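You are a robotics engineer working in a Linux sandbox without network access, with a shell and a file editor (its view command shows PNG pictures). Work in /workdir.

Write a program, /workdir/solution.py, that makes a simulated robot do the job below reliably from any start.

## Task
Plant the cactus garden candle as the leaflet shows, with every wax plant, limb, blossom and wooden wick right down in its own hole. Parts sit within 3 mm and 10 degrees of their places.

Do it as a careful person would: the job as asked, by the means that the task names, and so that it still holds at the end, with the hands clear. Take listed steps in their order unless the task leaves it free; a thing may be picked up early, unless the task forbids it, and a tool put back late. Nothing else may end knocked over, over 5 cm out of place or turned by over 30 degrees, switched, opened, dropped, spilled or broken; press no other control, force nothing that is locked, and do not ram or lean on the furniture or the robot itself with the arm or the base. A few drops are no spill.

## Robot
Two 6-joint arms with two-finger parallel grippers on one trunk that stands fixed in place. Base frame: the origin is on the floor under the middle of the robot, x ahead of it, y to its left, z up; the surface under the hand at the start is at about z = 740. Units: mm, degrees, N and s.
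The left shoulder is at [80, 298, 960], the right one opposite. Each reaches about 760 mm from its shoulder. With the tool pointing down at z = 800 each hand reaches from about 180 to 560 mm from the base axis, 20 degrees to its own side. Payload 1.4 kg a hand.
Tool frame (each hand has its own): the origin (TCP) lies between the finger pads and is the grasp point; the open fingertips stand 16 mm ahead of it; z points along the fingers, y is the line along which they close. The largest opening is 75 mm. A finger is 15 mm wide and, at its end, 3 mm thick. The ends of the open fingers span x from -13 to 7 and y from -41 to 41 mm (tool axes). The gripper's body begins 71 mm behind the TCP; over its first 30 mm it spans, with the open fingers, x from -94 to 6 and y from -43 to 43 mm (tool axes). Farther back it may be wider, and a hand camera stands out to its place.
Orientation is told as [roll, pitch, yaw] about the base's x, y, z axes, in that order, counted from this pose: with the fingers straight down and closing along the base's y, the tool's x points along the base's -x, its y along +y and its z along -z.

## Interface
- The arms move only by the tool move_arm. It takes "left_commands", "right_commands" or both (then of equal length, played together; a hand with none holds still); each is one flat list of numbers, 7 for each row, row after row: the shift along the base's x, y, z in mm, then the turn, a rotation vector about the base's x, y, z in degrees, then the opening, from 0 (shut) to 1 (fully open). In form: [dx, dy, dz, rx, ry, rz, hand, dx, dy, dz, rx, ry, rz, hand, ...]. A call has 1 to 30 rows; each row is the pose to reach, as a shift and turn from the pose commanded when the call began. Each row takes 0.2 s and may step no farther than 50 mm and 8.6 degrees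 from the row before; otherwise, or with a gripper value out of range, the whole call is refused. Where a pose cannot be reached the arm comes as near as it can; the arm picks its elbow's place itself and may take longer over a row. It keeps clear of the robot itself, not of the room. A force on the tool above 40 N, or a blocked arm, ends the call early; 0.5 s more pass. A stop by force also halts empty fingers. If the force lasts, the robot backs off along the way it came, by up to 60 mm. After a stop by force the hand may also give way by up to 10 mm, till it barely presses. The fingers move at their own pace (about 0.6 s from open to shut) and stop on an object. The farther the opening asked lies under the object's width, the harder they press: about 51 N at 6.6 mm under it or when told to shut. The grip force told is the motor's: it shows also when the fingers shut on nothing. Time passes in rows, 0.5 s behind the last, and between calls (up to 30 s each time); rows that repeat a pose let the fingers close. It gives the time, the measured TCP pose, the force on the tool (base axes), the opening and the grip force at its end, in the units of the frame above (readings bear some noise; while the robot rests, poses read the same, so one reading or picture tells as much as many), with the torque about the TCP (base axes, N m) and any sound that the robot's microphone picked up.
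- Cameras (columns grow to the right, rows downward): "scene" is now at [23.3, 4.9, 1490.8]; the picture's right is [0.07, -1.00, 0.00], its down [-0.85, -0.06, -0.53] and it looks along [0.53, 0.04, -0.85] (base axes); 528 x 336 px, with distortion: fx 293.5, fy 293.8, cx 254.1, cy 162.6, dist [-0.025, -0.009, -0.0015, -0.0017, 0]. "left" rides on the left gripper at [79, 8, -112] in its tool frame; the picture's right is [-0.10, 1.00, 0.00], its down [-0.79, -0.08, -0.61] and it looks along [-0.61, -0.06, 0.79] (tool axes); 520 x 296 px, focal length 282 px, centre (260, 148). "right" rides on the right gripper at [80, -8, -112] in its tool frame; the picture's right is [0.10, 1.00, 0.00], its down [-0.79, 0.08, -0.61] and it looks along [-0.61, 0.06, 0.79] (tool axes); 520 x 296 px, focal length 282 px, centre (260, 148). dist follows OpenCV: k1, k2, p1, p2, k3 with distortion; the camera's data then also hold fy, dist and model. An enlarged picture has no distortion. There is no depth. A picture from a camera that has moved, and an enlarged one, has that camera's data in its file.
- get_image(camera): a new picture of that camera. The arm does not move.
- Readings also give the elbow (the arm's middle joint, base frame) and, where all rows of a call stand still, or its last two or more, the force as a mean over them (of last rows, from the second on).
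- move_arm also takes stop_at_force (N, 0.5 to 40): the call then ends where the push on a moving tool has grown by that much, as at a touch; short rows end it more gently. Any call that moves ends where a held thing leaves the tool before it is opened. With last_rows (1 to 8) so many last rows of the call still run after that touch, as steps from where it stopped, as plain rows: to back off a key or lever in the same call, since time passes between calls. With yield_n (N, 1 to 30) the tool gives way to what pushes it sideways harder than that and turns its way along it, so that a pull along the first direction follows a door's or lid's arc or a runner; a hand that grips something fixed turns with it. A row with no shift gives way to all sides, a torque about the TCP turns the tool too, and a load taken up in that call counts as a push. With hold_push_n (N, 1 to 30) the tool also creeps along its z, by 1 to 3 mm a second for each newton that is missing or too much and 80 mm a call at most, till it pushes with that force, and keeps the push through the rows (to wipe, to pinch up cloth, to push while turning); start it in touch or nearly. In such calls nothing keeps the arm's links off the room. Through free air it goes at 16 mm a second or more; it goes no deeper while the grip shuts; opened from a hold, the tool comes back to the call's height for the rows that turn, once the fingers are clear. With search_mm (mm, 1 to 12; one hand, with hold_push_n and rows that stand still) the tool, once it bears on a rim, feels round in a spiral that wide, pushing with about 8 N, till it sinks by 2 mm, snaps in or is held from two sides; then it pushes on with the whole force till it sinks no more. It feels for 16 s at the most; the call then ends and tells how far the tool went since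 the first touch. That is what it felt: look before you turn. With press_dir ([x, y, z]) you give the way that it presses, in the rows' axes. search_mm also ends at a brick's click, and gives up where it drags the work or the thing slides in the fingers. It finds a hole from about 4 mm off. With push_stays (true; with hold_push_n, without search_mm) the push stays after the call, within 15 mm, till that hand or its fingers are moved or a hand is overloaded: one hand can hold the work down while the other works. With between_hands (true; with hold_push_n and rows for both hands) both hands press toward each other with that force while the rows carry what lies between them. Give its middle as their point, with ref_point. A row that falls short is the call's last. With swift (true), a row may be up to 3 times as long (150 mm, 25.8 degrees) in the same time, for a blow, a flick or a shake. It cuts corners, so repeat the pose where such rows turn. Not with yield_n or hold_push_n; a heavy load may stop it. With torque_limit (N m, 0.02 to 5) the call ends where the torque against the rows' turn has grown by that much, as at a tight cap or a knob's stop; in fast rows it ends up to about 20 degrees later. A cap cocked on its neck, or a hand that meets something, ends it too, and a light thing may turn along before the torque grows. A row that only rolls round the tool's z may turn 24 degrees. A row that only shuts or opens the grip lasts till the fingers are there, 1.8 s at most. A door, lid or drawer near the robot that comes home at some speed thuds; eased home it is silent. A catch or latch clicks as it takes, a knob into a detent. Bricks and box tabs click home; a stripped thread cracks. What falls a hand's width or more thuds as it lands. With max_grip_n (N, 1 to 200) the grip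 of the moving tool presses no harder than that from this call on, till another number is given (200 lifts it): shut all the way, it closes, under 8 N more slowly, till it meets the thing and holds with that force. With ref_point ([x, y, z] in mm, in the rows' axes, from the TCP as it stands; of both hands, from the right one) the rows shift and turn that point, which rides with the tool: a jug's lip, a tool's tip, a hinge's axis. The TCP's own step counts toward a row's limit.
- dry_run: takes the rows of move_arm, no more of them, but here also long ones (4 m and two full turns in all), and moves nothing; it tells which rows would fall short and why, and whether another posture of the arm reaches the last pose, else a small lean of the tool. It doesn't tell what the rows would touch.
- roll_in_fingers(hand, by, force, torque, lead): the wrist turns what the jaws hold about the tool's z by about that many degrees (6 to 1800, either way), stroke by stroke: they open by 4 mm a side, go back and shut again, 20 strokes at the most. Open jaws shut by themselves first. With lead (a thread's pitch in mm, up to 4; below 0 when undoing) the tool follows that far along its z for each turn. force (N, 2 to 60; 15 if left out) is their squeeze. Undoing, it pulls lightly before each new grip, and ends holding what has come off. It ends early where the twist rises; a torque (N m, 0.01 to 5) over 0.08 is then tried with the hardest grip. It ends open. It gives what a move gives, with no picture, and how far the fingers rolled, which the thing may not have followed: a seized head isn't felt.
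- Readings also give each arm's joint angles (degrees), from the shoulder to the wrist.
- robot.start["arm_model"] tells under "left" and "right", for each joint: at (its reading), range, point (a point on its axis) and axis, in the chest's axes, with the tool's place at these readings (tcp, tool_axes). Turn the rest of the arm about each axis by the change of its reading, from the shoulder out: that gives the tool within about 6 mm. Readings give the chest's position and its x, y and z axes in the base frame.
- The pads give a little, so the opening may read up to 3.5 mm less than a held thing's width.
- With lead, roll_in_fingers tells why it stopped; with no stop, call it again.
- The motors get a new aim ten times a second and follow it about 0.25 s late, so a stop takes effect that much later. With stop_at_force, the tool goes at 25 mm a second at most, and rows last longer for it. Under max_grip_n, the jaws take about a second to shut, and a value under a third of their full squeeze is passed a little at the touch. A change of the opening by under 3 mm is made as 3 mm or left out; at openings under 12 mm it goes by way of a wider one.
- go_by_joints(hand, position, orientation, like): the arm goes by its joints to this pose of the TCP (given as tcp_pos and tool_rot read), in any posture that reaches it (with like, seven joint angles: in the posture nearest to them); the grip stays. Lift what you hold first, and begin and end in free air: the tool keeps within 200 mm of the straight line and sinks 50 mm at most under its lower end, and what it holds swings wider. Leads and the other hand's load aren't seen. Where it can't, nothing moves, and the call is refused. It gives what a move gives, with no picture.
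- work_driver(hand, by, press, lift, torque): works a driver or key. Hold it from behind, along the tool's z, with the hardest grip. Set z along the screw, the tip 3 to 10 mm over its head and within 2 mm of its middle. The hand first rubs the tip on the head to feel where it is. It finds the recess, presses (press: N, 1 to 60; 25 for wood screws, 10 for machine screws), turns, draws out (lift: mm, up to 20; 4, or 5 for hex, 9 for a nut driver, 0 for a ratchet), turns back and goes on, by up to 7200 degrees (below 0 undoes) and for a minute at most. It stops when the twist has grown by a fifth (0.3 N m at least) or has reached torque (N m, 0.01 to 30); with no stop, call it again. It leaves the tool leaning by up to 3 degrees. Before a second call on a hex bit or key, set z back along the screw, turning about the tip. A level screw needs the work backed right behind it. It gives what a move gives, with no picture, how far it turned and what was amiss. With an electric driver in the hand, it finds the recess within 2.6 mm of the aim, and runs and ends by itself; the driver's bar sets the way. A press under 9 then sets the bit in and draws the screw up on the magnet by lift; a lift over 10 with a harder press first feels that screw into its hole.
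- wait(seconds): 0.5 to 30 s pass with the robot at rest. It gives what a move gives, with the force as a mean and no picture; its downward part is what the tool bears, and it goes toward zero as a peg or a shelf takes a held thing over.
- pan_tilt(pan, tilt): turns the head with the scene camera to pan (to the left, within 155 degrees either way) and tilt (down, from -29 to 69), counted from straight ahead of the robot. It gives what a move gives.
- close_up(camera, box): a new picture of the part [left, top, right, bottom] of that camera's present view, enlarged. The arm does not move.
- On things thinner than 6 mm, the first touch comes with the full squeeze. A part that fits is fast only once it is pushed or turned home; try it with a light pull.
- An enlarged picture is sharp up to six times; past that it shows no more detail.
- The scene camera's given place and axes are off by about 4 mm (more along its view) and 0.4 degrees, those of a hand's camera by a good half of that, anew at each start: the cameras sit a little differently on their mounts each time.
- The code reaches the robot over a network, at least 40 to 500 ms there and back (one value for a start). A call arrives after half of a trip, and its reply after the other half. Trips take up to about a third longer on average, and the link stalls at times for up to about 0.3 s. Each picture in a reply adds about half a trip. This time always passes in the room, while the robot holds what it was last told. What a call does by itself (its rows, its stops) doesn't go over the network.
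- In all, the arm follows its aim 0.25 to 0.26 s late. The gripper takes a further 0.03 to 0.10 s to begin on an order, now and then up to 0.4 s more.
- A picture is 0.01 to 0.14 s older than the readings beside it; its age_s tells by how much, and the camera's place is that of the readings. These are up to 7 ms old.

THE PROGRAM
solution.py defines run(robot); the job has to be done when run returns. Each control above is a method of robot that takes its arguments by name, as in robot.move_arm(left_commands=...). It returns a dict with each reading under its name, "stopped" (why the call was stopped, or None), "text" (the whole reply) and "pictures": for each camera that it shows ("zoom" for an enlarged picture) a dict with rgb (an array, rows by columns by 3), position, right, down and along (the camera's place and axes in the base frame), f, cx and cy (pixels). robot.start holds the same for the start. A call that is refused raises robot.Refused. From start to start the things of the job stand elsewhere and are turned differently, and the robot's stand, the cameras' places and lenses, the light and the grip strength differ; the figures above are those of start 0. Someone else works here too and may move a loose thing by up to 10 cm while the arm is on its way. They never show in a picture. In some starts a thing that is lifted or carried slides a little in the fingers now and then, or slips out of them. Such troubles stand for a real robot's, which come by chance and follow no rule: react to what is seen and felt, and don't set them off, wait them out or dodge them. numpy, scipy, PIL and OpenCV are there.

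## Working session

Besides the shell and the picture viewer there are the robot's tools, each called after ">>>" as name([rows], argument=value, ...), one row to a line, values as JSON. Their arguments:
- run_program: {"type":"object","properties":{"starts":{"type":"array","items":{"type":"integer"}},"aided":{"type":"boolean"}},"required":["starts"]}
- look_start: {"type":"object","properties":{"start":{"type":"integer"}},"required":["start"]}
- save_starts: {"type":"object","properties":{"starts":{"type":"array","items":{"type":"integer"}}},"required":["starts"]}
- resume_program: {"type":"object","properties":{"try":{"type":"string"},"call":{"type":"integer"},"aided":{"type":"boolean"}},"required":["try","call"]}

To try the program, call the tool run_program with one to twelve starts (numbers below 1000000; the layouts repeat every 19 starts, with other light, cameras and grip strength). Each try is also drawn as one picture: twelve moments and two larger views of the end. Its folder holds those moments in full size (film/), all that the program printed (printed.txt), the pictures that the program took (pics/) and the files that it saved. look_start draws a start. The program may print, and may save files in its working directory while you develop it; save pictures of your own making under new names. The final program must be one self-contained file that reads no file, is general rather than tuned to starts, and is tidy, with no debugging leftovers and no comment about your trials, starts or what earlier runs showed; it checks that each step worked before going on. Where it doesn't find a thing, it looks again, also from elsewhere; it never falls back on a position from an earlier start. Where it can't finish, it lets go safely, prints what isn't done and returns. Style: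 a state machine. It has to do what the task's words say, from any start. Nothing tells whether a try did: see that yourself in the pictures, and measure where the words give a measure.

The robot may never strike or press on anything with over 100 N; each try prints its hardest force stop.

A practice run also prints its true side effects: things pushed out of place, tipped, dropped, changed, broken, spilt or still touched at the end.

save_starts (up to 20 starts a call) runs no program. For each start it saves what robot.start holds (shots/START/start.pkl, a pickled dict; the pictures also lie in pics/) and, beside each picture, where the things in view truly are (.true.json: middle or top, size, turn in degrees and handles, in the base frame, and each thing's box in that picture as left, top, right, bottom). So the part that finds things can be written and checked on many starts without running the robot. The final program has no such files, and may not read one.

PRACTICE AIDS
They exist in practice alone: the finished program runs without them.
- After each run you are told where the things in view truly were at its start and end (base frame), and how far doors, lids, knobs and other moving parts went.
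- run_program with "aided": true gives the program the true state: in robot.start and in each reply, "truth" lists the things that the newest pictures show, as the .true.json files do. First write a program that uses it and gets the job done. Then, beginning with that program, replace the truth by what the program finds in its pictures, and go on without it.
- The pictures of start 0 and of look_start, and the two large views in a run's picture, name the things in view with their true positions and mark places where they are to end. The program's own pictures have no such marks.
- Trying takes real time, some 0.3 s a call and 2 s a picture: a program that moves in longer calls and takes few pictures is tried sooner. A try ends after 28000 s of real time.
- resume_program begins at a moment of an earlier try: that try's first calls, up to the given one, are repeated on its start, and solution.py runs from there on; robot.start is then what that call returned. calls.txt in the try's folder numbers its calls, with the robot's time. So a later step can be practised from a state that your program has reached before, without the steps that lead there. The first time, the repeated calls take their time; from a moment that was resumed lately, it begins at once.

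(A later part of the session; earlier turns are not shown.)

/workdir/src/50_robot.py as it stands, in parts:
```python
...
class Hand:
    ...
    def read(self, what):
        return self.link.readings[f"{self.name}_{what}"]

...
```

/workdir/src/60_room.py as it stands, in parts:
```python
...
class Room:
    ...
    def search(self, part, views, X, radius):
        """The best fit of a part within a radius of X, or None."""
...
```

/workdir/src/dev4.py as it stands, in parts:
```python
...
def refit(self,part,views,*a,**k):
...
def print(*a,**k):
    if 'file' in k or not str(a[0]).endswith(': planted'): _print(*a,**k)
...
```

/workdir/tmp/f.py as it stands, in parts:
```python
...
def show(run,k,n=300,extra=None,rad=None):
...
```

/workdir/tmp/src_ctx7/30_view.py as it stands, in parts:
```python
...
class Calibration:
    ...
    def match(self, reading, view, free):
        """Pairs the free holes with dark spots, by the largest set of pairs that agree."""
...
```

>>> run_program(starts=[20,22,24,25,29,31,32,34])

```text
start 20: the program ran to its end; ended at 3172 s after 2243 calls; force stops 0; side effects: garden yellow on the floor; picture: runs/031_start20/film.png
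truly, at the start (base frame, mm): large barrel cactus middle [619.0, 114.0, 772.0], turned 89.0 degrees; tall cactus trunk middle [621.0, 225.0, 764.0], turned 0.0 degrees; small barrel cactus middle [590.0, 402.0, 759.0], turned 138.0 degrees; large cactus pad middle [653.0, -270.0, 785.0], turned 0.0 degrees; cactus arm middle [397.0, -313.0, 769.0], turned -82.0 degrees; small cactus pad middle [558.0, 125.0, 774.0], turned -90.0 degrees; small cactus pad middle [558.0, 200.0, 774.0], turned -90.0 degrees; pink blossom middle [508.0, 231.0, 760.0], turned -109.0 degrees; yellow blossom middle [558.0, -270.0, 765.0], turned -90.0 degrees; orange blossom middle [519.0, -350.0, 760.0], turned 123.0 degrees; purple rosette middle [476.0, -218.0, 763.0], turned -139.0 degrees; green rosette middle [469.0, -71.0, 762.0], turned -157.0 degrees; red rosette middle [470.0, 315.0, 763.0], turned -23.0 degrees; blue rosette middle [458.0, 88.0, 762.0], turned -88.0 degrees; white rosette middle [493.0, 33.0, 762.0], turned -71.0 degrees; wooden wick middle [463.0, -345.0, 769.0], turned -90.0 degrees
truly, at the end (base frame, mm): large barrel cactus middle [640.0, 28.0, 797.0], turned 86.0 degrees; tall cactus trunk middle [643.0, -65.0, 822.0], turned -91.0 degrees; small barrel cactus middle [581.0, -50.0, 792.0], turned 40.0 degrees; large cactus pad middle [643.0, -164.0, 805.0], turned -88.0 degrees; cactus arm middle [644.0, -33.0, 836.0], turned -54.0 degrees; cactus arm middle [643.0, -97.0, 848.0], turned -144.0 degrees; small cactus pad middle [643.0, -146.0, 847.0], turned 92.0 degrees; small cactus pad middle [644.0, -182.0, 847.0], turned -88.0 degrees; pink blossom middle [639.0, 29.0, 823.0], turned -135.0 degrees; orange blossom middle [581.0, -50.0, 813.0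], turned 148.0 degrees; purple rosette middle [579.0, 42.0, 788.0], turned -114.0 degrees; green rosette middle [580.0, -2.0, 787.0], turned -148.0 degrees; red rosette middle [579.0, -98.0, 788.0], turned 13.0 degrees; blue rosette middle [580.0, -141.0, 787.0], turned -121.0 degrees; white rosette middle [579.0, -184.0, 787.0], turned -64.0 degrees; wooden wick middle [615.0, -15.0, 789.0], turned -91.0 degrees
green arm insert it has not gone into its hole @ 961
lime small pad insert it has not gone into its hole @ 1187
lime small pad insert it has not gone into its hole @ 1266
lime small pad insert it has not gone into its hole @ 1295
yellow blossom pick the right arm did not get through: stopped in row 9 (right hand): the held thing left the  @ 1343
yellow blossom pick the right arm did not get through: stopped in row 5 (right hand): the held thing left the  @ 1378
yellow blossom pick the right arm did not get through: stopped in row 5 (right hand): the held thing left the  @ 1399
pink blossom insert it has not gone into its hole @ 1442
pink blossom insert it has not gone into its hole @ 1471
pink blossom insert it has not gone into its hole @ 1499
orange blossom insert it has not gone into its hole @ 1559
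yellow blossom pick the right arm did not get through: stopped in row 8 (right hand): the held thing left the  @ 1605
yellow blossom pick the right arm did not get through: stopped in row 5 (right hand): the held thing left the  @ 1642
planted 17 missing ['yellow blossom'] real 3173 cpu 199 mem 593

start 22: the program ran to its end; ended at 2106 s after 1505 calls; force stops 1, the hardest at 42 N; side effects: none; picture: runs/031_start22/film.png
truly, at the start (base frame, mm): large barrel cactus middle [760.0, 214.0, 763.0], turned 135.0 degrees; tall cactus trunk middle [560.0, 292.0, 763.0], turned 51.0 degrees; small barrel cactus middle [798.0, 313.0, 756.0], turned -163.0 degrees; large cactus pad middle [653.0, -220.0, 785.0], turned 0.0 degrees; cactus arm middle [500.0, -359.0, 769.0], turned -113.0 degrees; cactus arm middle [490.0, -150.0, 769.0], turned 168.0 degrees; small cactus pad middle [558.0, 175.0, 774.0], turned -90.0 degrees; small cactus pad middle [558.0, 250.0, 774.0], turned -90.0 degrees; pink blossom middle [525.0, 249.0, 760.0], turned -128.0 degrees; yellow blossom middle [601.0, -209.0, 760.0], turned -59.0 degrees; purple rosette middle [415.0, -199.0, 763.0], turned 35.0 degrees; green rosette middle [702.0, 388.0, 753.0], turned 60.0 degrees; red rosette middle [394.0, 170.0, 763.0], turned -71.0 degrees; blue rosette middle [555.0, 376.0, 762.0], turned 178.0 degrees; white rosette middle [396.0, 38.0, 762.0], turned 111.0 degrees; wooden wick middle [463.0, -295.0, 769.0], turned -90.0 degrees
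truly, at the end (base frame, mm): large barrel cactus middle [640.0, 78.0, 797.0], turned 132.0 degrees; tall cactus trunk middle [644.0, -14.0, 822.0], turned -89.0 degrees; small barrel cactus middle [583.0, 0.0, 792.0], turned -169.0 degrees; large cactus pad middle [644.0, -113.0, 805.0], turned -87.0 degrees; cactus arm middle [645.0, -46.0, 848.0], turned -82.0 degrees; cactus arm middle [644.0, 17.0, 836.0], turned 138.0 degrees; small cactus pad middle [558.0, 175.0, 774.0], turned -90.0 degrees; small cactus pad middle [643.0, -95.0, 847.0], turned 93.0 degrees; pink blossom middle [525.0, 249.0, 760.0], turned -128.0 degrees; yellow blossom middle [602.0, -209.0, 760.0], turned -59.0 degrees; orange blossom middle [613.0, -277.0, 760.0], turned 66.0 degrees; purple rosette middle [580.0, 93.0, 788.0], turned 55.0 degrees; green rosette middle [581.0, 49.0, 787.0], turned 8.0 degrees; red rosette middle [581.0, -48.0, 788.0], turned -96.0 degrees; blue rosette middle [580.0, -90.0, 787.0], turned 163.0 degrees; white rosette middle [581.0, -134.0, 787.0], turned 109.0 degrees
brown wick insert the right arm did not get through: out of reach @ 530
brown wick pick the right arm did not get through: out of reach @ 584
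brown wick pick the right arm did not get through: stopped in row 3 (right hand): the force on the tool pa @ 599
green plump rosette insert it has not gone into its hole @ 845
green plump rosette insert it has not gone into its hole @ 871
green plump rosette insert it has not gone into its hole @ 898
white pale rosette pick it is not seen before the fingers @ 1119
green arm insert it has not gone into its hole @ 1273
lime small pad take_stock the left arm did not get through: stopped in row 24 (left hand): the arm was blocked; the  @ 1403
lime small pad take_stock the left arm has no clear way @ 1420
lime small pad take_stock the left arm has no clear way @ 1437
lime small pad take_stock the left arm has no clear way @ 1454
lime small pad take_stock the left arm has no clear way @ 1471
lime small pad take_stock the left arm has no clear way @ 1488
lime small pad take_stock the left arm has no clear way @ 1505
planted 14 missing ['lime small pad', 'yellow blossom', 'pink blossom', 'orange blossom'] real 2365 cpu 167 mem 616

start 24: the program ran to its end; ended at 1659 s after 1387 calls; force stops 0; side effects: none; picture: runs/031_start24/film.png
truly, at the start (base frame, mm): large barrel cactus middle [603.0, 280.0, 777.0], turned -90.0 degrees; tall cactus trunk middle [603.0, 355.0, 802.0], turned 0.0 degrees; small barrel cactus middle [697.0, 529.0, 758.0], turned 91.0 degrees; large cactus pad middle [603.0, -120.0, 785.0], turned 0.0 degrees; cactus arm middle [518.0, -219.0, 769.0], turned 130.0 degrees; cactus arm middle [660.0, -158.0, 769.0], turned 102.0 degrees; small cactus pad middle [508.0, 275.0, 774.0], turned -90.0 degrees; small cactus pad middle [508.0, 350.0, 774.0], turned -90.0 degrees; pink blossom middle [539.0, 388.0, 760.0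], turned -13.0 degrees; yellow blossom middle [439.0, -78.0, 760.0], turned -12.0 degrees; orange blossom middle [515.0, -167.0, 760.0], turned 11.0 degrees; purple rosette middle [547.0, -284.0, 763.0], turned 151.0 degrees; green rosette middle [411.0, 95.0, 762.0], turned -33.0 degrees; red rosette middle [521.0, 484.0, 754.0], turned 134.0 degrees; blue rosette middle [417.0, 318.0, 762.0], turned 18.0 degrees; white rosette middle [383.0, -151.0, 762.0], turned -122.0 degrees
truly, at the end (base frame, mm): large barrel cactus middle [590.0, 178.0, 797.0], turned -120.0 degrees; tall cactus trunk middle [593.0, 85.0, 822.0], turned -89.0 degrees; small barrel cactus middle [531.0, 100.0, 792.0], turned 35.0 degrees; large cactus pad middle [594.0, -14.0, 805.0], turned -91.0 degrees; cactus arm middle [592.0, 117.0, 836.0], turned 125.0 degrees; cactus arm middle [594.0, 53.0, 848.0], turned 110.0 degrees; small cactus pad middle [594.0, 5.0, 847.0], turned 89.0 degrees; small cactus pad middle [593.0, -32.0, 847.0], turned -91.0 degrees; yellow blossom middle [593.0, 85.0, 872.0], turned 15.0 degrees; orange blossom middle [531.0, 101.0, 813.0], turned -30.0 degrees; purple rosette middle [529.0, 192.0, 788.0], turned 71.0 degrees; green rosette middle [529.0, 148.0, 787.0], turned -23.0 degrees; red rosette middle [529.0, 52.0, 788.0], turned 97.0 degrees; blue rosette middle [529.0, 9.0, 787.0], turned -38.0 degrees; white rosette middle [530.0, -34.0, 787.0], turned -114.0 degrees; wooden wick middle [566.0, 32.0, 789.0], turned -90.0 degrees
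green trunk insert it has not gone into its hole @ 315
purple leafy rosette pick it is not seen before the fingers @ 600
yellow blossom insert it has not gone into its hole @ 1167
planted 18 missing [] real 1841 cpu 157 mem 597

start 25: the program ran to its end; ended at 3353 s after 2334 calls; force stops 0; side effects: garden ear2 is still touched; picture: runs/031_start25/film.png
truly, at the start (base frame, mm): large barrel cactus middle [653.0, 280.0, 777.0], turned -90.0 degrees; tall cactus trunk middle [436.0, 389.0, 765.0], turned -61.0 degrees; small barrel cactus middle [588.0, 411.0, 767.0], turned 107.0 degrees; large cactus pad middle [653.0, -120.0, 785.0], turned 0.0 degrees; cactus arm middle [484.0, -163.0, 769.0], turned -142.0 degrees; cactus arm middle [436.0, -100.0, 769.0], turned -159.0 degrees; small cactus pad middle [558.0, 275.0, 774.0], turned -90.0 degrees; small cactus pad middle [558.0, 350.0, 774.0], turned -90.0 degrees; pink blossom middle [509.0, 457.0, 760.0], turned 21.0 degrees; yellow blossom middle [495.0, -34.0, 760.0], turned -38.0 degrees; orange blossom middle [504.0, -212.0, 760.0], turned -66.0 degrees; purple rosette middle [703.0, -298.0, 763.0], turned 67.0 degrees; green rosette middle [394.0, 199.0, 762.0], turned 27.0 degrees; red rosette middle [486.0, 220.0, 763.0], turned -141.0 degrees; blue rosette middle [484.0, 457.0, 760.0], turned -173.0 degrees; white rosette middle [398.0, -259.0, 762.0], turned -142.0 degrees
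truly, at the end (base frame, mm): large barrel cactus middle [639.0, 178.0, 797.0], turned -99.0 degrees; tall cactus trunk middle [644.0, 85.0, 822.0], turned -90.0 degrees; small barrel cactus middle [581.0, 100.0, 792.0], turned 77.0 degrees; large cactus pad middle [623.0, -5.0, 790.0], turned -162.0 degrees; cactus arm middle [643.0, 117.0, 836.0], turned -105.0 degrees; cactus arm middle [643.0, 53.0, 848.0], turned -141.0 degrees; small cactus pad middle [628.0, 43.0, 789.0], turned 15.0 degrees; small cactus pad middle [638.0, 16.0, 832.0], turned 81.0 degrees; pink blossom middle [639.0, 177.0, 823.0], turned -69.0 degrees; yellow blossom middle [643.0, 85.0, 872.0], turned 23.0 degrees; orange blossom middle [462.0, 181.0, 760.0], turned -52.0 degrees; purple rosette middle [579.0, 192.0, 788.0], turned 41.0 degrees; green rosette middle [579.0, 148.0, 787.0], turned 34.0 degrees; red rosette middle [579.0, 52.0, 788.0], turned -134.0 degrees; blue rosette middle [579.0, 9.0, 787.0], turned 110.0 degrees; white rosette middle [579.0, -34.0, 787.0], turned -151.0 degrees
white pale rosette pick it is not seen before the fingers @ 919
white pale rosette pick it is not seen before the fingers @ 944
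white pale rosette hand_over it is not seen before the fingers @ 1012
green arm insert it has not gone into its hole @ 1107
green arm insert it has not gone into its hole @ 1129
green arm insert it has not gone into its hole @ 1154
lime small pad release it is not seen to sit in its hole @ 1333
lime small pad insert it has not gone into its hole @ 1408
lime small pad insert it has not gone into its hole @ 1761
lime small pad check_hold it is not seen in the fingers @ 1770
lime small pad check_hold it is not seen in the fingers @ 1773
orange blossom insert it has not gone into its hole @ 1968
orange blossom insert it has not gone into its hole @ 1995
orange blossom insert it has not gone into its hole @ 2014
lime small pad insert it has not gone into its hole @ 2334
planted 15 missing ['lime small pad', 'lime small pad', 'orange blossom'] real 3862 cpu 250 mem 566

start 29: the program ran to its end; ended at 1996 s after 1366 calls; force stops 0; side effects: garden white is still touched; picture: runs/031_start29/film.png
truly, at the start (base frame, mm): large barrel cactus middle [653.0, 180.0, 777.0], turned -90.0 degrees; tall cactus trunk middle [698.0, 252.0, 762.0], turned -52.0 degrees; small barrel cactus middle [662.0, 387.0, 758.0], turned 106.0 degrees; large cactus pad middle [653.0, -220.0, 785.0], turned 0.0 degrees; cactus arm middle [560.0, -409.0, 757.0], turned 180.0 degrees; cactus arm middle [513.0, -118.0, 769.0], turned 5.0 degrees; small cactus pad middle [558.0, 175.0, 774.0], turned -90.0 degrees; small cactus pad middle [558.0, 250.0, 774.0], turned -90.0 degrees; pink blossom middle [512.0, 323.0, 760.0], turned 10.0 degrees; purple rosette middle [384.0, -182.0, 754.0], turned -155.0 degrees; green rosette middle [429.0, 216.0, 762.0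], turned -56.0 degrees; red rosette middle [439.0, -33.0, 763.0], turned -4.0 degrees; blue rosette middle [589.0, 331.0, 762.0], turned -81.0 degrees; white rosette middle [400.0, -273.0, 762.0], turned 19.0 degrees; wooden wick middle [463.0, -295.0, 769.0], turned -90.0 degrees; wooden wick middle [463.0, -370.0, 769.0], turned -90.0 degrees
truly, at the end (base frame, mm): large barrel cactus middle [639.0, 78.0, 797.0], turned -99.0 degrees; tall cactus trunk middle [643.0, -15.0, 822.0], turned -93.0 degrees; small barrel cactus middle [581.0, 0.0, 792.0], turned 71.0 degrees; large cactus pad middle [643.0, -114.0, 805.0], turned -90.0 degrees; cactus arm middle [513.0, -118.0, 769.0], turned 5.0 degrees; small cactus pad middle [558.0, 175.0, 774.0], turned -90.0 degrees; small cactus pad middle [558.0, 250.0, 774.0], turned -90.0 degrees; pink blossom middle [512.0, 323.0, 760.0], turned 10.0 degrees; yellow blossom middle [518.0, -256.0, 760.0], turned 58.0 degrees; purple rosette middle [579.0, 92.0, 788.0], turned -119.0 degrees; green rosette middle [579.0, 48.0, 787.0], turned -73.0 degrees; red rosette middle [579.0, -48.0, 788.0], turned -17.0 degrees; blue rosette middle [579.0, -91.0, 787.0], turned -127.0 degrees; white rosette middle [479.0, 55.0, 901.0], turned -120.0 degrees; wooden wick middle [615.0, 35.0, 789.0], turned -90.0 degrees; wooden wick middle [466.0, 26.0, 750.0], turned 55.0 degrees
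brown wick insert it has not gone into its hole @ 527
brown wick insert it has not gone into its hole @ 557
brown wick set_down the right arm did not get through: out of reach @ 769
brown wick pick it is not seen before the fingers @ 786
white pale rosette pick it is not seen before the fingers @ 1004
white pale rosette insert it has not gone into its hole @ 1056
white pale rosette insert it has not gone into its hole @ 1087
white pale rosette insert it has not gone into its hole @ 1118
white pale rosette insert it has not gone into its hole @ 1182
white pale rosette insert it has not gone into its hole @ 1207
white pale rosette insert it has not gone into its hole @ 1230
white pale rosette pick the fingers have not closed on it @ 1269
white pale rosette line_up it is not seen over its hole @ 1314
white pale rosette insert it has not gone into its hole @ 1347
white pale rosette hand_over the right arm did not get through: stopped in row 1 (left hand): the held thing left the t @ 1366
planted 9 missing ['brown wick', 'white pale rosette', 'green arm', 'green arm', 'lime small pad', 'lime small pad', 'yellow blossom', 'pink blossom', 'orange blossom'] real 2280 cpu 167 mem 555

start 31: the program ran to its end; ended at 2202 s after 1661 calls; force stops 0; side effects: none; picture: runs/031_start31/film.png
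truly, at the start (base frame, mm): large barrel cactus middle [553.0, 80.0, 777.0], turned -90.0 degrees; tall cactus trunk middle [570.0, 180.0, 764.0], turned -99.0 degrees; small barrel cactus middle [553.0, 230.0, 772.0], turned -90.0 degrees; cactus arm middle [420.0, -279.0, 769.0], turned 172.0 degrees; cactus arm middle [482.0, -439.0, 769.0], turned 51.0 degrees; small cactus pad middle [458.0, 75.0, 774.0], turned -90.0 degrees; small cactus pad middle [458.0, 150.0, 774.0], turned -90.0 degrees; pink blossom middle [379.0, 275.0, 760.0], turned 31.0 degrees; yellow blossom middle [415.0, -220.0, 760.0], turned 127.0 degrees; orange blossom middle [392.0, -413.0, 760.0], turned -121.0 degrees; purple rosette middle [313.0, -298.0, 763.0], turned -21.0 degrees; green rosette middle [302.0, -137.0, 762.0], turned 13.0 degrees; red rosette middle [314.0, 76.0, 763.0], turned 178.0 degrees; blue rosette middle [501.0, 270.0, 762.0], turned -154.0 degrees; white rosette middle [405.0, -104.0, 762.0], turned 88.0 degrees; wooden wick middle [363.0, -395.0, 769.0], turned -90.0 degrees
truly, at the end (base frame, mm): large barrel cactus middle [539.0, -22.0, 797.0], turned -99.0 degrees; tall cactus trunk middle [543.0, -115.0, 822.0], turned -88.0 degrees; small barrel cactus middle [481.0, -100.0, 792.0], turned -107.0 degrees; large cactus pad middle [543.0, -214.0, 805.0], turned -90.0 degrees; cactus arm middle [542.0, -84.0, 836.0], turned -167.0 degrees; cactus arm middle [544.0, -147.0, 848.0], turned 124.0 degrees; small cactus pad middle [543.0, -232.0, 847.0], turned -90.0 degrees; small cactus pad middle [544.0, -196.0, 847.0], turned 90.0 degrees; pink blossom middle [539.0, -23.0, 823.0], turned 7.0 degrees; yellow blossom middle [544.0, -115.0, 872.0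], turned 119.0 degrees; orange blossom middle [481.0, -100.0, 813.0], turned -52.0 degrees; purple rosette middle [479.0, -8.0, 788.0], turned 34.0 degrees; green rosette middle [479.0, -52.0, 787.0], turned 6.0 degrees; red rosette middle [480.0, -148.0, 788.0], turned -144.0 degrees; blue rosette middle [479.0, -191.0, 787.0], turned -137.0 degrees; white rosette middle [479.0, -234.0, 787.0], turned 111.0 degrees
green arm insert it has not gone into its hole @ 981
lime small pad insert it has not gone into its hole @ 1109
yellow blossom insert it has not gone into its hole @ 1332
yellow blossom insert it has not gone into its hole @ 1359
planted 18 missing [] real 2427 cpu 183 mem 609

start 32: the program ran to its end; ended at 2641 s after 1944 calls; force stops 0; side effects: none; picture: runs/031_start32/film.png
truly, at the start (base frame, mm): large barrel cactus middle [544.0, 169.0, 772.0], turned -83.0 degrees; tall cactus trunk middle [646.0, 256.0, 762.0], turned 142.0 degrees; small barrel cactus middle [652.0, 370.0, 767.0], turned 66.0 degrees; large cactus pad middle [603.0, -220.0, 785.0], turned 0.0 degrees; cactus arm middle [414.0, -259.0, 757.0], turned -1.0 degrees; cactus arm middle [606.0, -251.0, 769.0], turned -80.0 degrees; small cactus pad middle [508.0, 175.0, 774.0], turned -90.0 degrees; small cactus pad middle [508.0, 250.0, 774.0], turned -90.0 degrees; pink blossom middle [461.0, 281.0, 760.0], turned 62.0 degrees; yellow blossom middle [440.0, -153.0, 760.0], turned -171.0 degrees; orange blossom middle [439.0, -314.0, 760.0], turned 93.0 degrees; purple rosette middle [486.0, -402.0, 763.0], turned 0.0 degrees; green rosette middle [378.0, -58.0, 762.0], turned 11.0 degrees; red rosette middle [459.0, 116.0, 763.0], turned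 112.0 degrees; blue rosette middle [372.0, 83.0, 762.0], turned -32.0 degrees; white rosette middle [363.0, -289.0, 762.0], turned -22.0 degrees
truly, at the end (base frame, mm): large barrel cactus middle [589.0, 78.0, 797.0], turned -33.0 degrees; tall cactus trunk middle [593.0, -15.0, 822.0], turned -91.0 degrees; small barrel cactus middle [531.0, 0.0, 792.0], turned 25.0 degrees; large cactus pad middle [593.0, -114.0, 805.0], turned -92.0 degrees; cactus arm middle [594.0, 17.0, 836.0], turned 25.0 degrees; cactus arm middle [593.0, -46.0, 848.0], turned -97.0 degrees; small cactus pad middle [593.0, -132.0, 847.0], turned -91.0 degrees; small cactus pad middle [594.0, -96.0, 847.0], turned 86.0 degrees; pink blossom middle [590.0, 79.0, 823.0], turned 126.0 degrees; yellow blossom middle [593.0, -15.0, 872.0], turned -161.0 degrees; orange blossom middle [531.0, 1.0, 813.0], turned 130.0 degrees; purple rosette middle [529.0, 92.0, 788.0], turned 24.0 degrees; green rosette middle [529.0, 48.0, 787.0], turned 34.0 degrees; red rosette middle [529.0, -48.0, 788.0], turned 75.0 degrees; blue rosette middle [529.0, -91.0, 787.0], turned -53.0 degrees; white rosette middle [529.0, -134.0, 787.0], turned 87.0 degrees
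green large barrel pick it is not seen before the fingers @ 244
green arm insert it has not gone into its hole @ 1050
green arm insert it has not gone into its hole @ 1072
green arm insert it has not gone into its hole @ 1095
lime small pad insert it has not gone into its hole @ 1251
lime small pad check_hold it is not seen in the fingers @ 1263
lime small pad check_hold it is not seen in the fingers @ 1268
lime small pad insert it has not gone into its hole @ 1351
yellow blossom insert it has not gone into its hole @ 1423
green arm insert it has not gone into its hole @ 1694
planted 18 missing [] real 2917 cpu 223 mem 589

start 34: the program ran to its end; ended at 2152 s after 1506 calls; force stops 0; side effects: none; picture: runs/031_start34/film.png
truly, at the start (base frame, mm): large barrel cactus middle [753.0, 126.0, 763.0], turned 128.0 degrees; tall cactus trunk middle [392.0, 256.0, 765.0], turned -84.0 degrees; small barrel cactus middle [603.0, 230.0, 772.0], turned -90.0 degrees; cactus arm middle [476.0, -365.0, 769.0], turned 63.0 degrees; cactus arm middle [616.0, -516.0, 769.0], turned 29.0 degrees; small cactus pad middle [508.0, 75.0, 774.0], turned -90.0 degrees; small cactus pad middle [508.0, 150.0, 774.0], turned -90.0 degrees; pink blossom middle [556.0, 176.0, 760.0], turned -21.0 degrees; orange blossom middle [548.0, -387.0, 760.0], turned 111.0 degrees; purple rosette middle [673.0, -494.0, 754.0], turned 148.0 degrees; green rosette middle [555.0, 286.0, 753.0], turned -16.0 degrees; red rosette middle [466.0, 173.0, 763.0], turned -161.0 degrees; blue rosette middle [337.0, 46.0, 753.0], turned 15.0 degrees; white rosette middle [378.0, -381.0, 762.0], turned 174.0 degrees; wooden wick middle [413.0, -395.0, 769.0], turned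 -90.0 degrees; wooden wick middle [413.0, -470.0, 769.0], turned -90.0 degrees
truly, at the end (base frame, mm): large barrel cactus middle [590.0, -22.0, 797.0], turned 71.0 degrees; tall cactus trunk middle [594.0, -114.0, 822.0], turned -90.0 degrees; small barrel cactus middle [531.0, -100.0, 792.0], turned -115.0 degrees; large cactus pad middle [594.0, -214.0, 805.0], turned -89.0 degrees; cactus arm middle [594.0, -146.0, 848.0], turned 119.0 degrees; cactus arm middle [594.0, -82.0, 836.0], turned -33.0 degrees; small cactus pad middle [593.0, -196.0, 847.0], turned 91.0 degrees; small cactus pad middle [594.0, -232.0, 847.0], turned -86.0 degrees; pink blossom middle [590.0, -21.0, 823.0], turned -40.0 degrees; yellow blossom middle [594.0, -115.0, 872.0], turned 151.0 degrees; orange blossom middle [531.0, -100.0, 813.0], turned 144.0 degrees; purple rosette middle [529.0, -8.0, 788.0], turned -160.0 degrees; green rosette middle [529.0, -52.0, 787.0], turned -51.0 degrees; red rosette middle [530.0, -148.0, 788.0], turned 174.0 degrees; blue rosette middle [529.0, -191.0, 787.0], turned 33.0 degrees; white rosette middle [530.0, -234.0, 787.0], turned -119.0 degrees
green large barrel insert it has not gone into its hole @ 321
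yellow blossom insert it has not gone into its hole @ 1242
yellow blossom insert it has not gone into its hole @ 1273
planted 18 missing [] real 2440 cpu 179 mem 587
```

```bash
cd /workdir && cat > tmp/ins.py <<'EOF'
import sys,re,glob
def episodes(run):
    L=open(f'runs/{run}/trace.txt').read().split('\n'); out=[]; cur=None
    for l in L:
        if l.startswith('line_up'): cur=[l]; out.append(cur)
        elif cur is not None:
            if re.match(r'(take_stock|recover|plan_on|check_hold)',l): cur=None
            else: cur.append(l)
    return out
def brief(e):
    s=[]
    for l in e:
        l=l.strip()
        if l.startswith('line_up'): s.append(re.sub(r'line_up (@\d+).*lean (\d+) to (.*)',r'\1 L\2',l))
        elif l.startswith('refit'): 
            m=re.match(r'refit(#\d+) (.*) (True|False) agree (\S+) clash (\S+) spill (\S+) moved (\[.*?\]) (\[.*?\]) (.*)',l)
            if m: s.append('%s%s a%s %s%s %s'%(m[1],'' if m[3]=='True' else 'X',m[4][1:],re.sub(r'\s+',',',m[7].replace('[ ','[')),re.sub(r'\s+',',',re.sub(r'\.\d*','',m[8]).replace('[ ','[')),''.join(a if float(b)<1 else a.upper() for a,b in re.findall(r'(\w)\((\S+?)\)',m[9]))))
        elif l.startswith('press'): s.append('p'+re.sub(r'\s+',',',re.search(r'at \[\s*(.*?)\]',l)[1]))
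        elif l.startswith('TROUBLE'): s.append('!!')
    return ' '.join(s)
if __name__=='__main__':
    for run in sorted(glob.glob('runs/'+sys.argv[1]+'*')):
        run=run[5:]
        for e in episodes(run):
            t='\n'.join(e); names=re.findall(r'refit#\d+ (.*?) (?:True|False)',t)
            if names and re.search(sys.argv[2],names[-1]) and (len(sys.argv)>3 or 'TROUBLE' in t): print(run[-2:],names[-1].split()[0 if 'ros' in names[-1] or 'blos' in names[-1] else -1],brief(e))
EOF
python3 tmp/ins.py 031 'arm'
```

```text
20 arm @943 L51 #70 a.79 [0.2,0.,0.,][0,0,-2] LR #71 a.80 [0.2,0.,-0.,][0,0,-0] lrr #72 a.20 [0.,0.4,0.5][1,-1,0] lrr p1.,0.4,4.2 p1.3,2.4,-1.9 p1.4,1.9,-0.6 #73X a.00 [0.,0.,-0.7][0,0,0,] L #74X a.01 [0.2,0.3,-0.2][-0,0,0] L !!
22 arm @1250 L43 #96 a.74 [0.3,0.1,-0.1][0,-0,-2] lR #97 a.78 [0.3,0.1,-0.1][0,-0,0] lrl #98 a.54 [-3.,-2.1,-0.3][-1,-0,0] lrl p7.9,-0.8,8.7 p10.7,-3.4,7., p12.8,-5.8,5.2 p14.7,-10.,2.7 p10.2,-7.6,6., #99 a.25 [0.7,0.3,-0.2][2,-0,-0] lR !!
25 arm @1088 L43 #82 a.62 [0.5,-0.2,-0.1][-0,0,0] LR #83 a.70 [0.3,-0.1,-0.1][-0,-0,-0] lrr #84 a.26 [-1.,1.1,0.6][3,3,-0] lrr p0.2,-1.,0.7 p0.3,-1.3,1.2 #85X a.01 [-0.,0.,-0.3][0,0,0,] Lr #86X a.01 [-0.,-0.,-0.3][0,0,-0,] Lr !!
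25 arm @1112 L45 #88 a.71 [0.4,-0.2,-0.1][0,-0,-1] Lr #89 a.72 [0.2,-0.1,-0.1][-0,-0,-0] lrr #90 a.25 [-0.4,0.4,0.2][-0,0,0] lrr p3.2,0.9,7.4 p1.7,1.1,0.5 p1.9,0.9,1.3 #91X a.01 [0.2,-0.1,-0.3][-0,-0,0,] Lr #92X a.01 [0.2,-0.1,-0.4][-0,-0,0,] Lr !!
25 arm @1133 L45 #94 a.69 [0.4,-0.2,0.,][-0,0,-0] Lr #95 a.73 [0.2,0.,-0.,][0,-0,0,] lrR #96 a.27 [-0.3,0.2,0.7][-0,0,0,] lrr p-0.2,-0.9,1.3 p-0.1,-0.8,2.6 #97X a.02 [-0.6,0.9,-0.4][0,0,-0,] Lr #98X a.00 [-0.,0.,-0.4][0,0,0,] L !!
31 arm @960 L38 #78 a.63 [0.,-0.1,-0.1][0,-0,-0] lR #79 a.60 [0.,-0.,0.][-0,0,-0] lrl #80 a.26 [0.8,2.1,0.4][-1,1,0] lrl p-0.1,-0.1,1.4 p0.4,-0.2,1.6 #81X a.00 [0.4,0.7,0.4][-1,0,0] lR #82X a.00 [-0.2,0.1,0.,][0,0,-0,] lR !!
32 arm @1030 L44 #79 a.63 [0.2,-0.,-0.,][-0,-0,0] LR #80 a.58 [0.1,-0.1,-0.1][0,-0,0,] lrl #81 a.20 [-2.1,0.2,0.8][-0,3,0] lrl p0.5,1.8,0.7 p2.,1.8,0.8 #82X a.01 [-0.2,-0.2,-0.5][-0,0,0] lR #83X a.01 [-0.2,-0.1,-0.6][-0,0,0] lR !!
32 arm @1055 L44 #85 a.64 [0.4,-0.1,-0.,][0,0,-0] lR #86 a.55 [0.2,-0.1,-0.1][-0,-0,-0] lrl #87 a.24 [-1.3,0.1,0.7][-0,-0,-0] lrl p0.1,2.8,0.7 p1.3,2.2,1.6 #88X a.02 [-0.4,-0.1,-0.8][-0,0,-0,] lR #89X a.02 [-0.8,-0.1,-1.4][0,0,-0,] lR !!
32 arm @1078 L42 #91 a.61 [0.2,-0.1,-0.,][0,-0,-0] lR #92 a.56 [0.,-0.1,-0.1][-0,-0,0] lrl #93 a.07 [0.7,-0.3,-0.5][-0,4,-0] lrl p0.7,2.2,-0.2 p0.9,2.2,0.1 #94X a.02 [-0.6,0.3,-0.2][0,0,0] lR #95X a.03 [-0.7,0.4,-0.3][0,0,0,] lR !!
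32 arm @1673 L75 #172 a.45 [-0.,-0.,0.][-0,-0,-1] LR #173 a.39 [-0.,-0.1,0.1][-0,-0,-0] lrl #174 a.19 [0.5,0.1,-0.2][2,3,-0,] lrl p0.6,1.3,0.4 p0.1,1.,0.8 #175X a.00 [0.3,-0.,-0.9][0,1,0,] lR #176X a.01 [0.3,0.,-0.9][0,1,0,] lR !!
```

```bash
cd /workdir && grep -A14 'line_up @1250' runs/031_start22/trace.txt | cut -c1-150; python3 tmp/ins.py 031 'pad|blossom'
```

```text
line_up @1250 t1816 cpu152 cost 0.1 lean 43 to [ 30. -27. 836.]
    r creep [-3.   1.   0.9] gap  F [-0.5, 0.2, -0.4]
   refit#96 green trunk True agree 0.74 clash 0.00 spill 0.00 moved [ 0.3  0.1 -0.1] [ 0.4 -0.1 -2.3] l(0.4)[-0.1 -0.1] r(2.0)[0.3 2.5]
   refit#97 green trunk True agree 0.78 clash 0.00 spill 0.00 moved [ 0.3  0.1 -0.1] [ 0.2 -0.2  0.2] l(0.3)[-0.  0.] r(0.4)[ 0.1 -0.1] l(0.3)[0. 0.]
   refit#98 green arm True agree 0.54 clash 0.00 spill 0.00 moved [-3.  -2.1 -0.3] [-1.4 -0.1  0.4] l(0.3)[-0.  0.] r(0.3)[ 0.  -0.1] l(0.3)[0. 0.]
insert @1261 t1828 cpu153 
    r creep [-1.2 -0.9 -0.5] gap  F [0.1, -0.7, -0.7]
    r creep [-2.  -0.6 -6.8] gap  F [7.5, 3.4, 1.4]
    r creep [-0.1 -0.2 -1.6] gap  F [-7.6, -3.8, 0.2]
    press 1.5 0 part at [ 7.9 -0.8  8.7] F [-1.6, -0.6, 1.5]
    press 2.5 3 part at [10.7 -3.4  7. ] F [3.9, 1.0, 1.9]
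    press 4 4.5 part at [12.8 -5.8  5.2] F [-0.4, -1.7, 3.6]
    press 5 6 part at [ 14.7 -10.    2.7] F [2.5, 0.2, 4.4]
    press 0.5 0 part at [10.2 -7.6  6. ] F [0.2, -1.5, 0.1]
   refit#99 green arm True agree 0.25 clash 0.00 spill 0.00 moved [ 0.7  0.3 -0.2] [ 2.3 -0.9 -0.1] l(0.3)[-0.   0.1] r(1.0)[ 0.1 -0.5]
20 pad @1153 L16 #101 a.39 [-0.1,1.,1.2][7,1,-1] lRsRrR p2.1,1.,8.1 p2.1,-0.4,8.3 p2.2,0.3,7.9 p2.6,-0.9,7.1 p3.1,-0.3,8.3 #102 a.20 [-0.,1.4,0.4][3,-0,-0] lrS !!
20 pad @1241 L39 #109 a.75 [0.2,0.,-0.1][-0,-0,-1] LRS #110 a.77 [0.2,-0.,-0.1][-0,-0,-0] lrsl #111 a.36 [-2.5,-0.6,1.7][-0,-1,-1] lrsl p2.1,-0.9,1.2 p1.,-0.6,1.6 #112X a.03 [0.2,0.6,-0.9][0,-0,-0] lRS #113X a.03 [0.2,0.5,-0.9][0,-1,-0] lRS !!
20 pad @1274 L41 #115 a.77 [0.3,0.1,-0.1][0,0,0] lRS #116 a.77 [0.1,0.,-0.1][-0,-0,0,] lrsl #117 a.31 [-0.2,-0.,0.7][0,-3,5] lrsl p2.,0.1,1.3 p0.7,1.,2., #118X a.03 [-0.1,-0.8,-0.4][-1,-1,-1] lRS #119X a.02 [0.1,-0.8,-0.8][-1,-1,-0] lRS !!
20 pink @1419 L45 #131 a.80 [0.2,-0.,0.2][0,0,-0] Lr #132 a.86 [0.1,-0.,0.1][0,-0,-0] lrR #133 a.51 [-1.8,1.4,1.1][0,-0,0,] lrr p0.7,2.9,1.2 p1.5,2.9,1.9 #134X a.02 [-1.3,2.7,3.1][1,0,-0] Lr #135X a.02 [-1.4,2.2,2.8][1,0,-0] Lr !!
20 pink @1447 L46 #137 a.94 [0.,0.,0.1][-0,-0,-0] Lr #138 a.77 [0.1,0.,0.,][0,-0,0] lrR #139 a.50 [-1.1,1.2,0.9][-0,-0,-0] lrr p3.2,1.1,8.1 p1.2,2.6,0.3 p1.3,3.,1.4 #140X a.00 [0.8,-0.3,2.3][-0,-1,0,] L #141X a.03 [0.5,-0.,2.7][0,-1,-0] LR !!
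20 pink @1476 L46 #143 a.90 [0.1,-0.,0.,][0,-0,-0] LR #144 a.75 [0.,0.,0.][0,-0,0,] lrR #145 a.50 [-0.9,1.,1.2][0,0,0] lrr p1.2,3.,5.5 p1.9,2.6,1.1 p0.9,2.2,1.9 #146X a.00 [1.1,-1.1,3.4][-1,-1,-0,] L #147X a.00 [1.3,-0.6,2.7][-0,-2,-0,] L !!
20 orange @1537 L37 #150 a.82 [0.,0.1,0.,][-0,0,-0] LR #151 a.81 [0.,-0.,-0.][-0,-0,-0] lrL #152 a.22 [-2.1,-1.6,1.,][-0,0,0] lrl p0.9,-0.9,-0.1 p0.5,-0.7,0.3 #153X a.05 [2.1,1.2,0.2][4,-7,0] lR #154X a.04 [1.9,1.6,0.2][4,-7,-0] lR !!
24 yellow @1145 L48 #101 a.49 [0.,0.,-0.][0,0,0] Lr #102 a.43 [-0.,0.,0.][0,0,0] lrr #103 a.51 [-4.5,-0.1,0.3][-0,-0,1] lrr p1.4,-1.9,1., p1.3,-1.6,1.4 #104X a.07 [1.1,0.3,0.5][-0,-6,-0] Lr #105X a.07 [1.1,0.7,0.5][-0,-7,-0] Lr !!
25 pad @1294 L45 #113 a.75 [0.1,0.1,-0.1][0,0,4] LRS #114 a.82 [0.2,0.1,-0.1][-0,0,-1] lrsR #115 a.40 [-3.4,0.6,1.,][0,-3,-1,] lrsr p3.2,-2.4,2.3 p5.2,-2.2,1.9 p6.6,-0.6,0.1 p6.,-1.6,2.1 #116 a.07 [-2.8,5.2,-1.2][3,5,-3] LrS #117 a.16 [0.8,-0.3,-1.5][5,6,-6] LrS #118 a.21 [1.3,1.,2.8][-2,2,2] lRS !!
25 pad @1375 L5 #121 a.38 [0.5,-0.1,-0.4][3,-0,5] lRrRR p0.6,0.3,6.3 p0.5,-0.1,-0.9 p0.5,0.7,-0.5 #122X a.01 [1.1,0.7,-1.3][2,-4,0] lr #123X a.00 [-0.6,0.4,0.3][0,1,0] lR !!
25 pad @1736 L50 #153 a.69 [0.1,0.1,-0.,][-0,2,1] lR #154 a.69 [-0.2,-0.,0.,][-0,1,-0] lrl #155 a.37 [-2.5,0.3,-0.1][0,2,0] lrl p5.1,1.3,9.2 p7.2,1.1,8.7 p7.7,1.5,7.9 p-2.3,-0.2,-8.2 p-3.6,1.4,-5.9 #156X a.02 [-0.3,-0.5,-3.2][0,1,-0,] R #157X a.02 [-0.2,-0.2,-3.1][0,0,0] R !!
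25 orange @1943 L47 #180 a.77 [-0.,0.,0.][0,-0,-0] LR #181 a.74 [0.,0.,-0.][-0,-0,0] lrL #182 a.23 [-3.,-2.4,1.2][-1,2,0] lrl p0.9,-0.9,0.5 p0.5,-0.6,0.9 #183X a.01 [-0.1,0.4,-0.9][-0,0,-0,] lR #184X a.00 [-0.1,0.4,-0.9][-0,0,-0,] lR !!
25 orange @1973 L45 #186 a.87 [0.1,0.,0.,][0,0,0] LR #187 a.89 [0.,0.,-0.][0,-0,0] lrl #188 a.24 [-0.6,-0.2,-0.1][-1,4,-0,] lrl p-0.3,1.1,0.2 p-0.4,0.6,0.4 #189X a.00 [0.4,0.1,-0.6][-0,-0,-0,] lR #190X a.02 [0.2,-0.,-0.7][-0,-0,-0,] lR !!
25 orange @2000 L50 #192 a.90 [0.1,0.1,0.1][-0,0,-0] lR #193 a.93 [0.,0.,0.][0,0,0] lrl #194 a.27 [0.7,0.5,-0.4][-1,0,-0] lrl p0.3,0.3,0.1 p0.6,0.2,0.7 #195X a.01 [-0.,-0.1,-0.7][-0,-0,0,] R #196X a.01 [0.1,-0.2,-0.5][-0,-0,-0] R !!
25 pad @2310 L84 #233 a.81 [-0.3,-0.2,0.2][-0,-1,2] lR #234 a.83 [-0.2,-0.1,0.1][-0,-0,0] lrl #235 a.21 [-1.1,0.4,-0.5][-0,4,-2] lrl p2.7,7.1,15.5 p0.1,15.9,9.9 p-3.9,22.,3.3 p-7.6,-3.3,-20., p-5.7,-1.4,-14.6 #236X a.04 [-4.2,4.2,1.9][8,7,-5] R #237 a.07 [-4.2,4.2,1.9][8,7,-5] R !!
31 pad @1079 L40 #96 a.83 [-0.1,-0.1,-0.1][-0,0,1] lR #97 a.79 [0.,-0.1,0.,][-0,-0,-0] lrLS #98 a.37 [0.4,0.6,-0.3][-0,-2,-2] lrls p1.1,0.8,0.6 p1.,1.2,1., #99X a.00 [0.1,-1.1,2.2][-1,1,-0] lRS #100X a.02 [0.2,0.1,1.1][1,2,-2] lRS !!
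31 yellow @1307 L21 #121 a.58 [0.1,-0.2,0.,][-0,-0,-0] LrS #122 a.57 [0.,-0.1,-0.,][-0,-0,-0,] lrsL #123 a.31 [-1.1,-0.5,0.7][-2,4,0] lrsl p-0.7,-0.1,0., p1.1,0.4,0.2 #124X a.02 [0.5,-0.7,0.7][0,-2,-0] lRS #125X a.03 [0.4,-0.8,0.5][0,-2,0] lRS !!
31 yellow @1337 L21 #127 a.60 [0.1,0.,-0.,][-0,0,-0] lrS #128 a.54 [0.,0.,0.][-0,-0,-0,] lrsL #129 a.31 [-0.7,-0.,-0.5][-1,3,0] lrsl p0.3,-1.,-0.4 p1.,-1.,0.9 #130X a.02 [1.4,0.6,0.,][1,-0,-0] lRS #131X a.03 [2.1,0.,0.3][0,-4,0] lRS !!
32 pad @1226 L47 #110 a.68 [0.4,0.,-0.,][-2,1,-4] LR #111 a.67 [0.1,-0.,-0.2][-0,1,0] lrR #112 a.23 [-5.9,0.1,0.7][-0,1,-3] lrr p3.7,-3.5,8.1 p4.6,-2.9,6.8 p6.6,-2.2,3.7 p-4.2,1.5,-13.8 p-2.2,1.1,-3.6 #113X a.02 [4.7,-0.3,-1.7][-2,-3,1] Lr #114X a.02 [0.7,-0.1,-1.2][-2,-0,0] Lr !!
32 pad @1322 L45 #124 a.82 [0.1,-0.,-0.4][0,-0,0] lRS #125 a.79 [-0.1,0.1,-0.1][0,-0,1] lrsl #126 a.28 [1.2,-0.8,-0.4][-2,-0,-6] lrsl p3.9,0.5,4.5 p2.9,0.7,3.9 p4.5,1.,2.5 p4.5,2.7,2.9 p4.3,1.4,4.2 #127 a.14 [-2.3,-2.1,0.2][-5,1,2] lRS !!
32 yellow @1398 L36 #136 a.58 [0.,0.,0.][0,-0,0] lR #137 a.65 [0.,-0.,0.][-0,-0,0] lrR #138 a.27 [-2.7,1.5,0.7][0,1,-1,] lrr p0.7,-0.8,1.1 p0.7,-0.6,1.6 #139X a.02 [1.2,-0.5,0.4][-1,-3,-0] lr #140X a.00 [1.3,-0.6,0.5][-1,-3,-0] l !!
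34 yellow @1217 L40 #101 a.46 [-0.,0.,0.1][-0,-0,0] LR #102 a.46 [0.1,0.,0.,][0,-0,0] lrl #103 a.33 [-4.4,-2.4,0.1][-3,6,-0] lrl p-0.8,1.3,-1.1 p-0.9,1.5,-0.9 #104X a.06 [0.4,-0.2,0.6][1,-4,0,] lR #105X a.05 [-0.3,-1.,1.,][1,-2,0] lR !!
34 yellow @1248 L47 #107 a.60 [0.,0.1,0.,][-0,0,0] lR #108 a.49 [0.1,-0.,0.,][-0,-0,-0] lrL #109 a.46 [0.,1.,-1.8][-1,2,-1] lrl p0.5,1.8,2., p0.,3.3,1.2 p-0.1,3.4,2.1 #110X a.01 [2.1,1.5,-0.6][0,-3,-0] lR #111X a.02 [2.3,1.4,-0.6][0,-3,-0] lR !!
```

```bash
cd /workdir && for x in "32 1226" "32 1322" "25 1294" "25 1736"; do set -- $x; grep -A16 "line_up @$2" runs/031_start$1/trace.txt | grep -v refit | awk '/^(recover|release)/{exit} {print}' | cut -c1-100; done; python3 tmp/f.py 031_start20 134 - >/dev/null; cp tmp/o.png tmp/a.png; python3 - <<'EOF'
import sys; sys.argv=['x']
exec(open('/workdir/tmp/f.py').read().split("if __name__")[0])
ims=show('031_start20',134)+show('031_start31',124)+show('031_start25',183)+show('031_start25',85)+show('031_start31',99)
ims+=[np.zeros_like(ims[0])]*(-len(ims)%4)
cv2.imwrite('tmp/o.png',np.vstack([np.hstack(ims[i:i+4]) for i in range(0,len(ims),4)]))
EOF
```

```text
line_up @1226 t1667 cpu148 cost 0.4 lean 47 to [ 30. -82. 836.]
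    l creep [ 0.6 -0.1  1.5] gap  F [1.8, -2.1, 0.2]
insert @1239 t1682 cpu149 
    l creep [-0.2  0.1 -1. ] gap  F [1.5, -1.5, -0.4]
    press 1.5 0 part at [ 3.7 -3.5  8.1] F [0.7, 0.0, 2.2]
    press 2.5 3 part at [ 4.6 -2.9  6.8] F [-0.4, 1.1, 2.3]
    press 4 4.5 part at [ 6.6 -2.2  3.7] F [-2.9, 3.6, 3.7]
    press 5 6 part at [ -4.2   1.5 -13.8] F [2.4, -1.5, 4.3]
    press 0.5 0 part at [-2.2  1.1 -3.6] F [-2.1, 2.2, 0.0]
   TROUBLE it has not gone into its hole
line_up @1322 t1808 cpu156 cost 0.2 lean 45 to [  31. -104.  835.]
    r creep [2.1 0.3 4.2] gap  F [0.3, 0.0, 2.0]
insert @1340 t1818 cpu158 
    r creep [0.7 0.  0.2] gap  F [-0.5, 0.5, 0.6]
    press 1.5 0 part at [3.9 0.5 4.5] F [-0.4, 0.9, 2.2]
    press 2.5 3 part at [2.9 0.7 3.9] F [-0.3, 0.5, 2.7]
    press 4 4.5 part at [4.5 1.  2.5] F [-3.8, -0.4, 3.5]
    press 5 6 part at [4.5 2.7 2.9] F [3.0, 1.2, 3.7]
    press 0.5 0 part at [4.3 1.4 4.2] F [-1.0, 0.9, 1.0]
   TROUBLE it has not gone into its hole
line_up @1294 t1850 cpu147 cost 0.2 lean 45 to [ 30. -82. 836.]
    l creep [-1.6  1.2 -2.3] gap  F [-0.8, 1.2, -0.5]
insert @1308 t1868 cpu149 
    l creep [-0.1  0.5  2. ] gap  F [-2.3, 0.6, -1.8]
    press 1.5 0 part at [ 3.2 -2.4  2.3] F [1.4, 0.0, 2.4]
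    press 2.5 3 part at [ 5.2 -2.2  1.9] F [4.4, -1.6, 2.5]
    press 4 4.5 part at [ 6.6 -0.6  0.1] F [-5.5, 4.4, 3.1]
    press 0.5 0 part at [ 6.  -1.6  2.1] F [0.7, 0.2, 1.7]
line_up @1736 t2466 cpu194 cost 0.2 lean 50 to [  29. -107.  836.]
    r creep [ 2.1 -0.1  3.2] gap  F [-2.5, -2.0, 0.3]
insert @1748 t2475 cpu195 
    r creep [-0.9  0.1  1.3] gap  F [2.9, 0.7, -0.6]
    press 1.5 0 part at [5.1 1.3 9.2] F [-1.0, -1.2, 2.9]
    press 2.5 3 part at [7.2 1.1 8.7] F [1.4, 0.9, 3.0]
    press 4 4.5 part at [7.7 1.5 7.9] F [-2.3, -1.9, 5.2]
    press 5 6 part at [-2.3 -0.2 -8.2] F [0.7, 1.7, 3.6]
    press 0.5 0 part at [-3.6  1.4 -5.9] F [1.7, 1.3, -0.3]
   TROUBLE it has not gone into its hole
```

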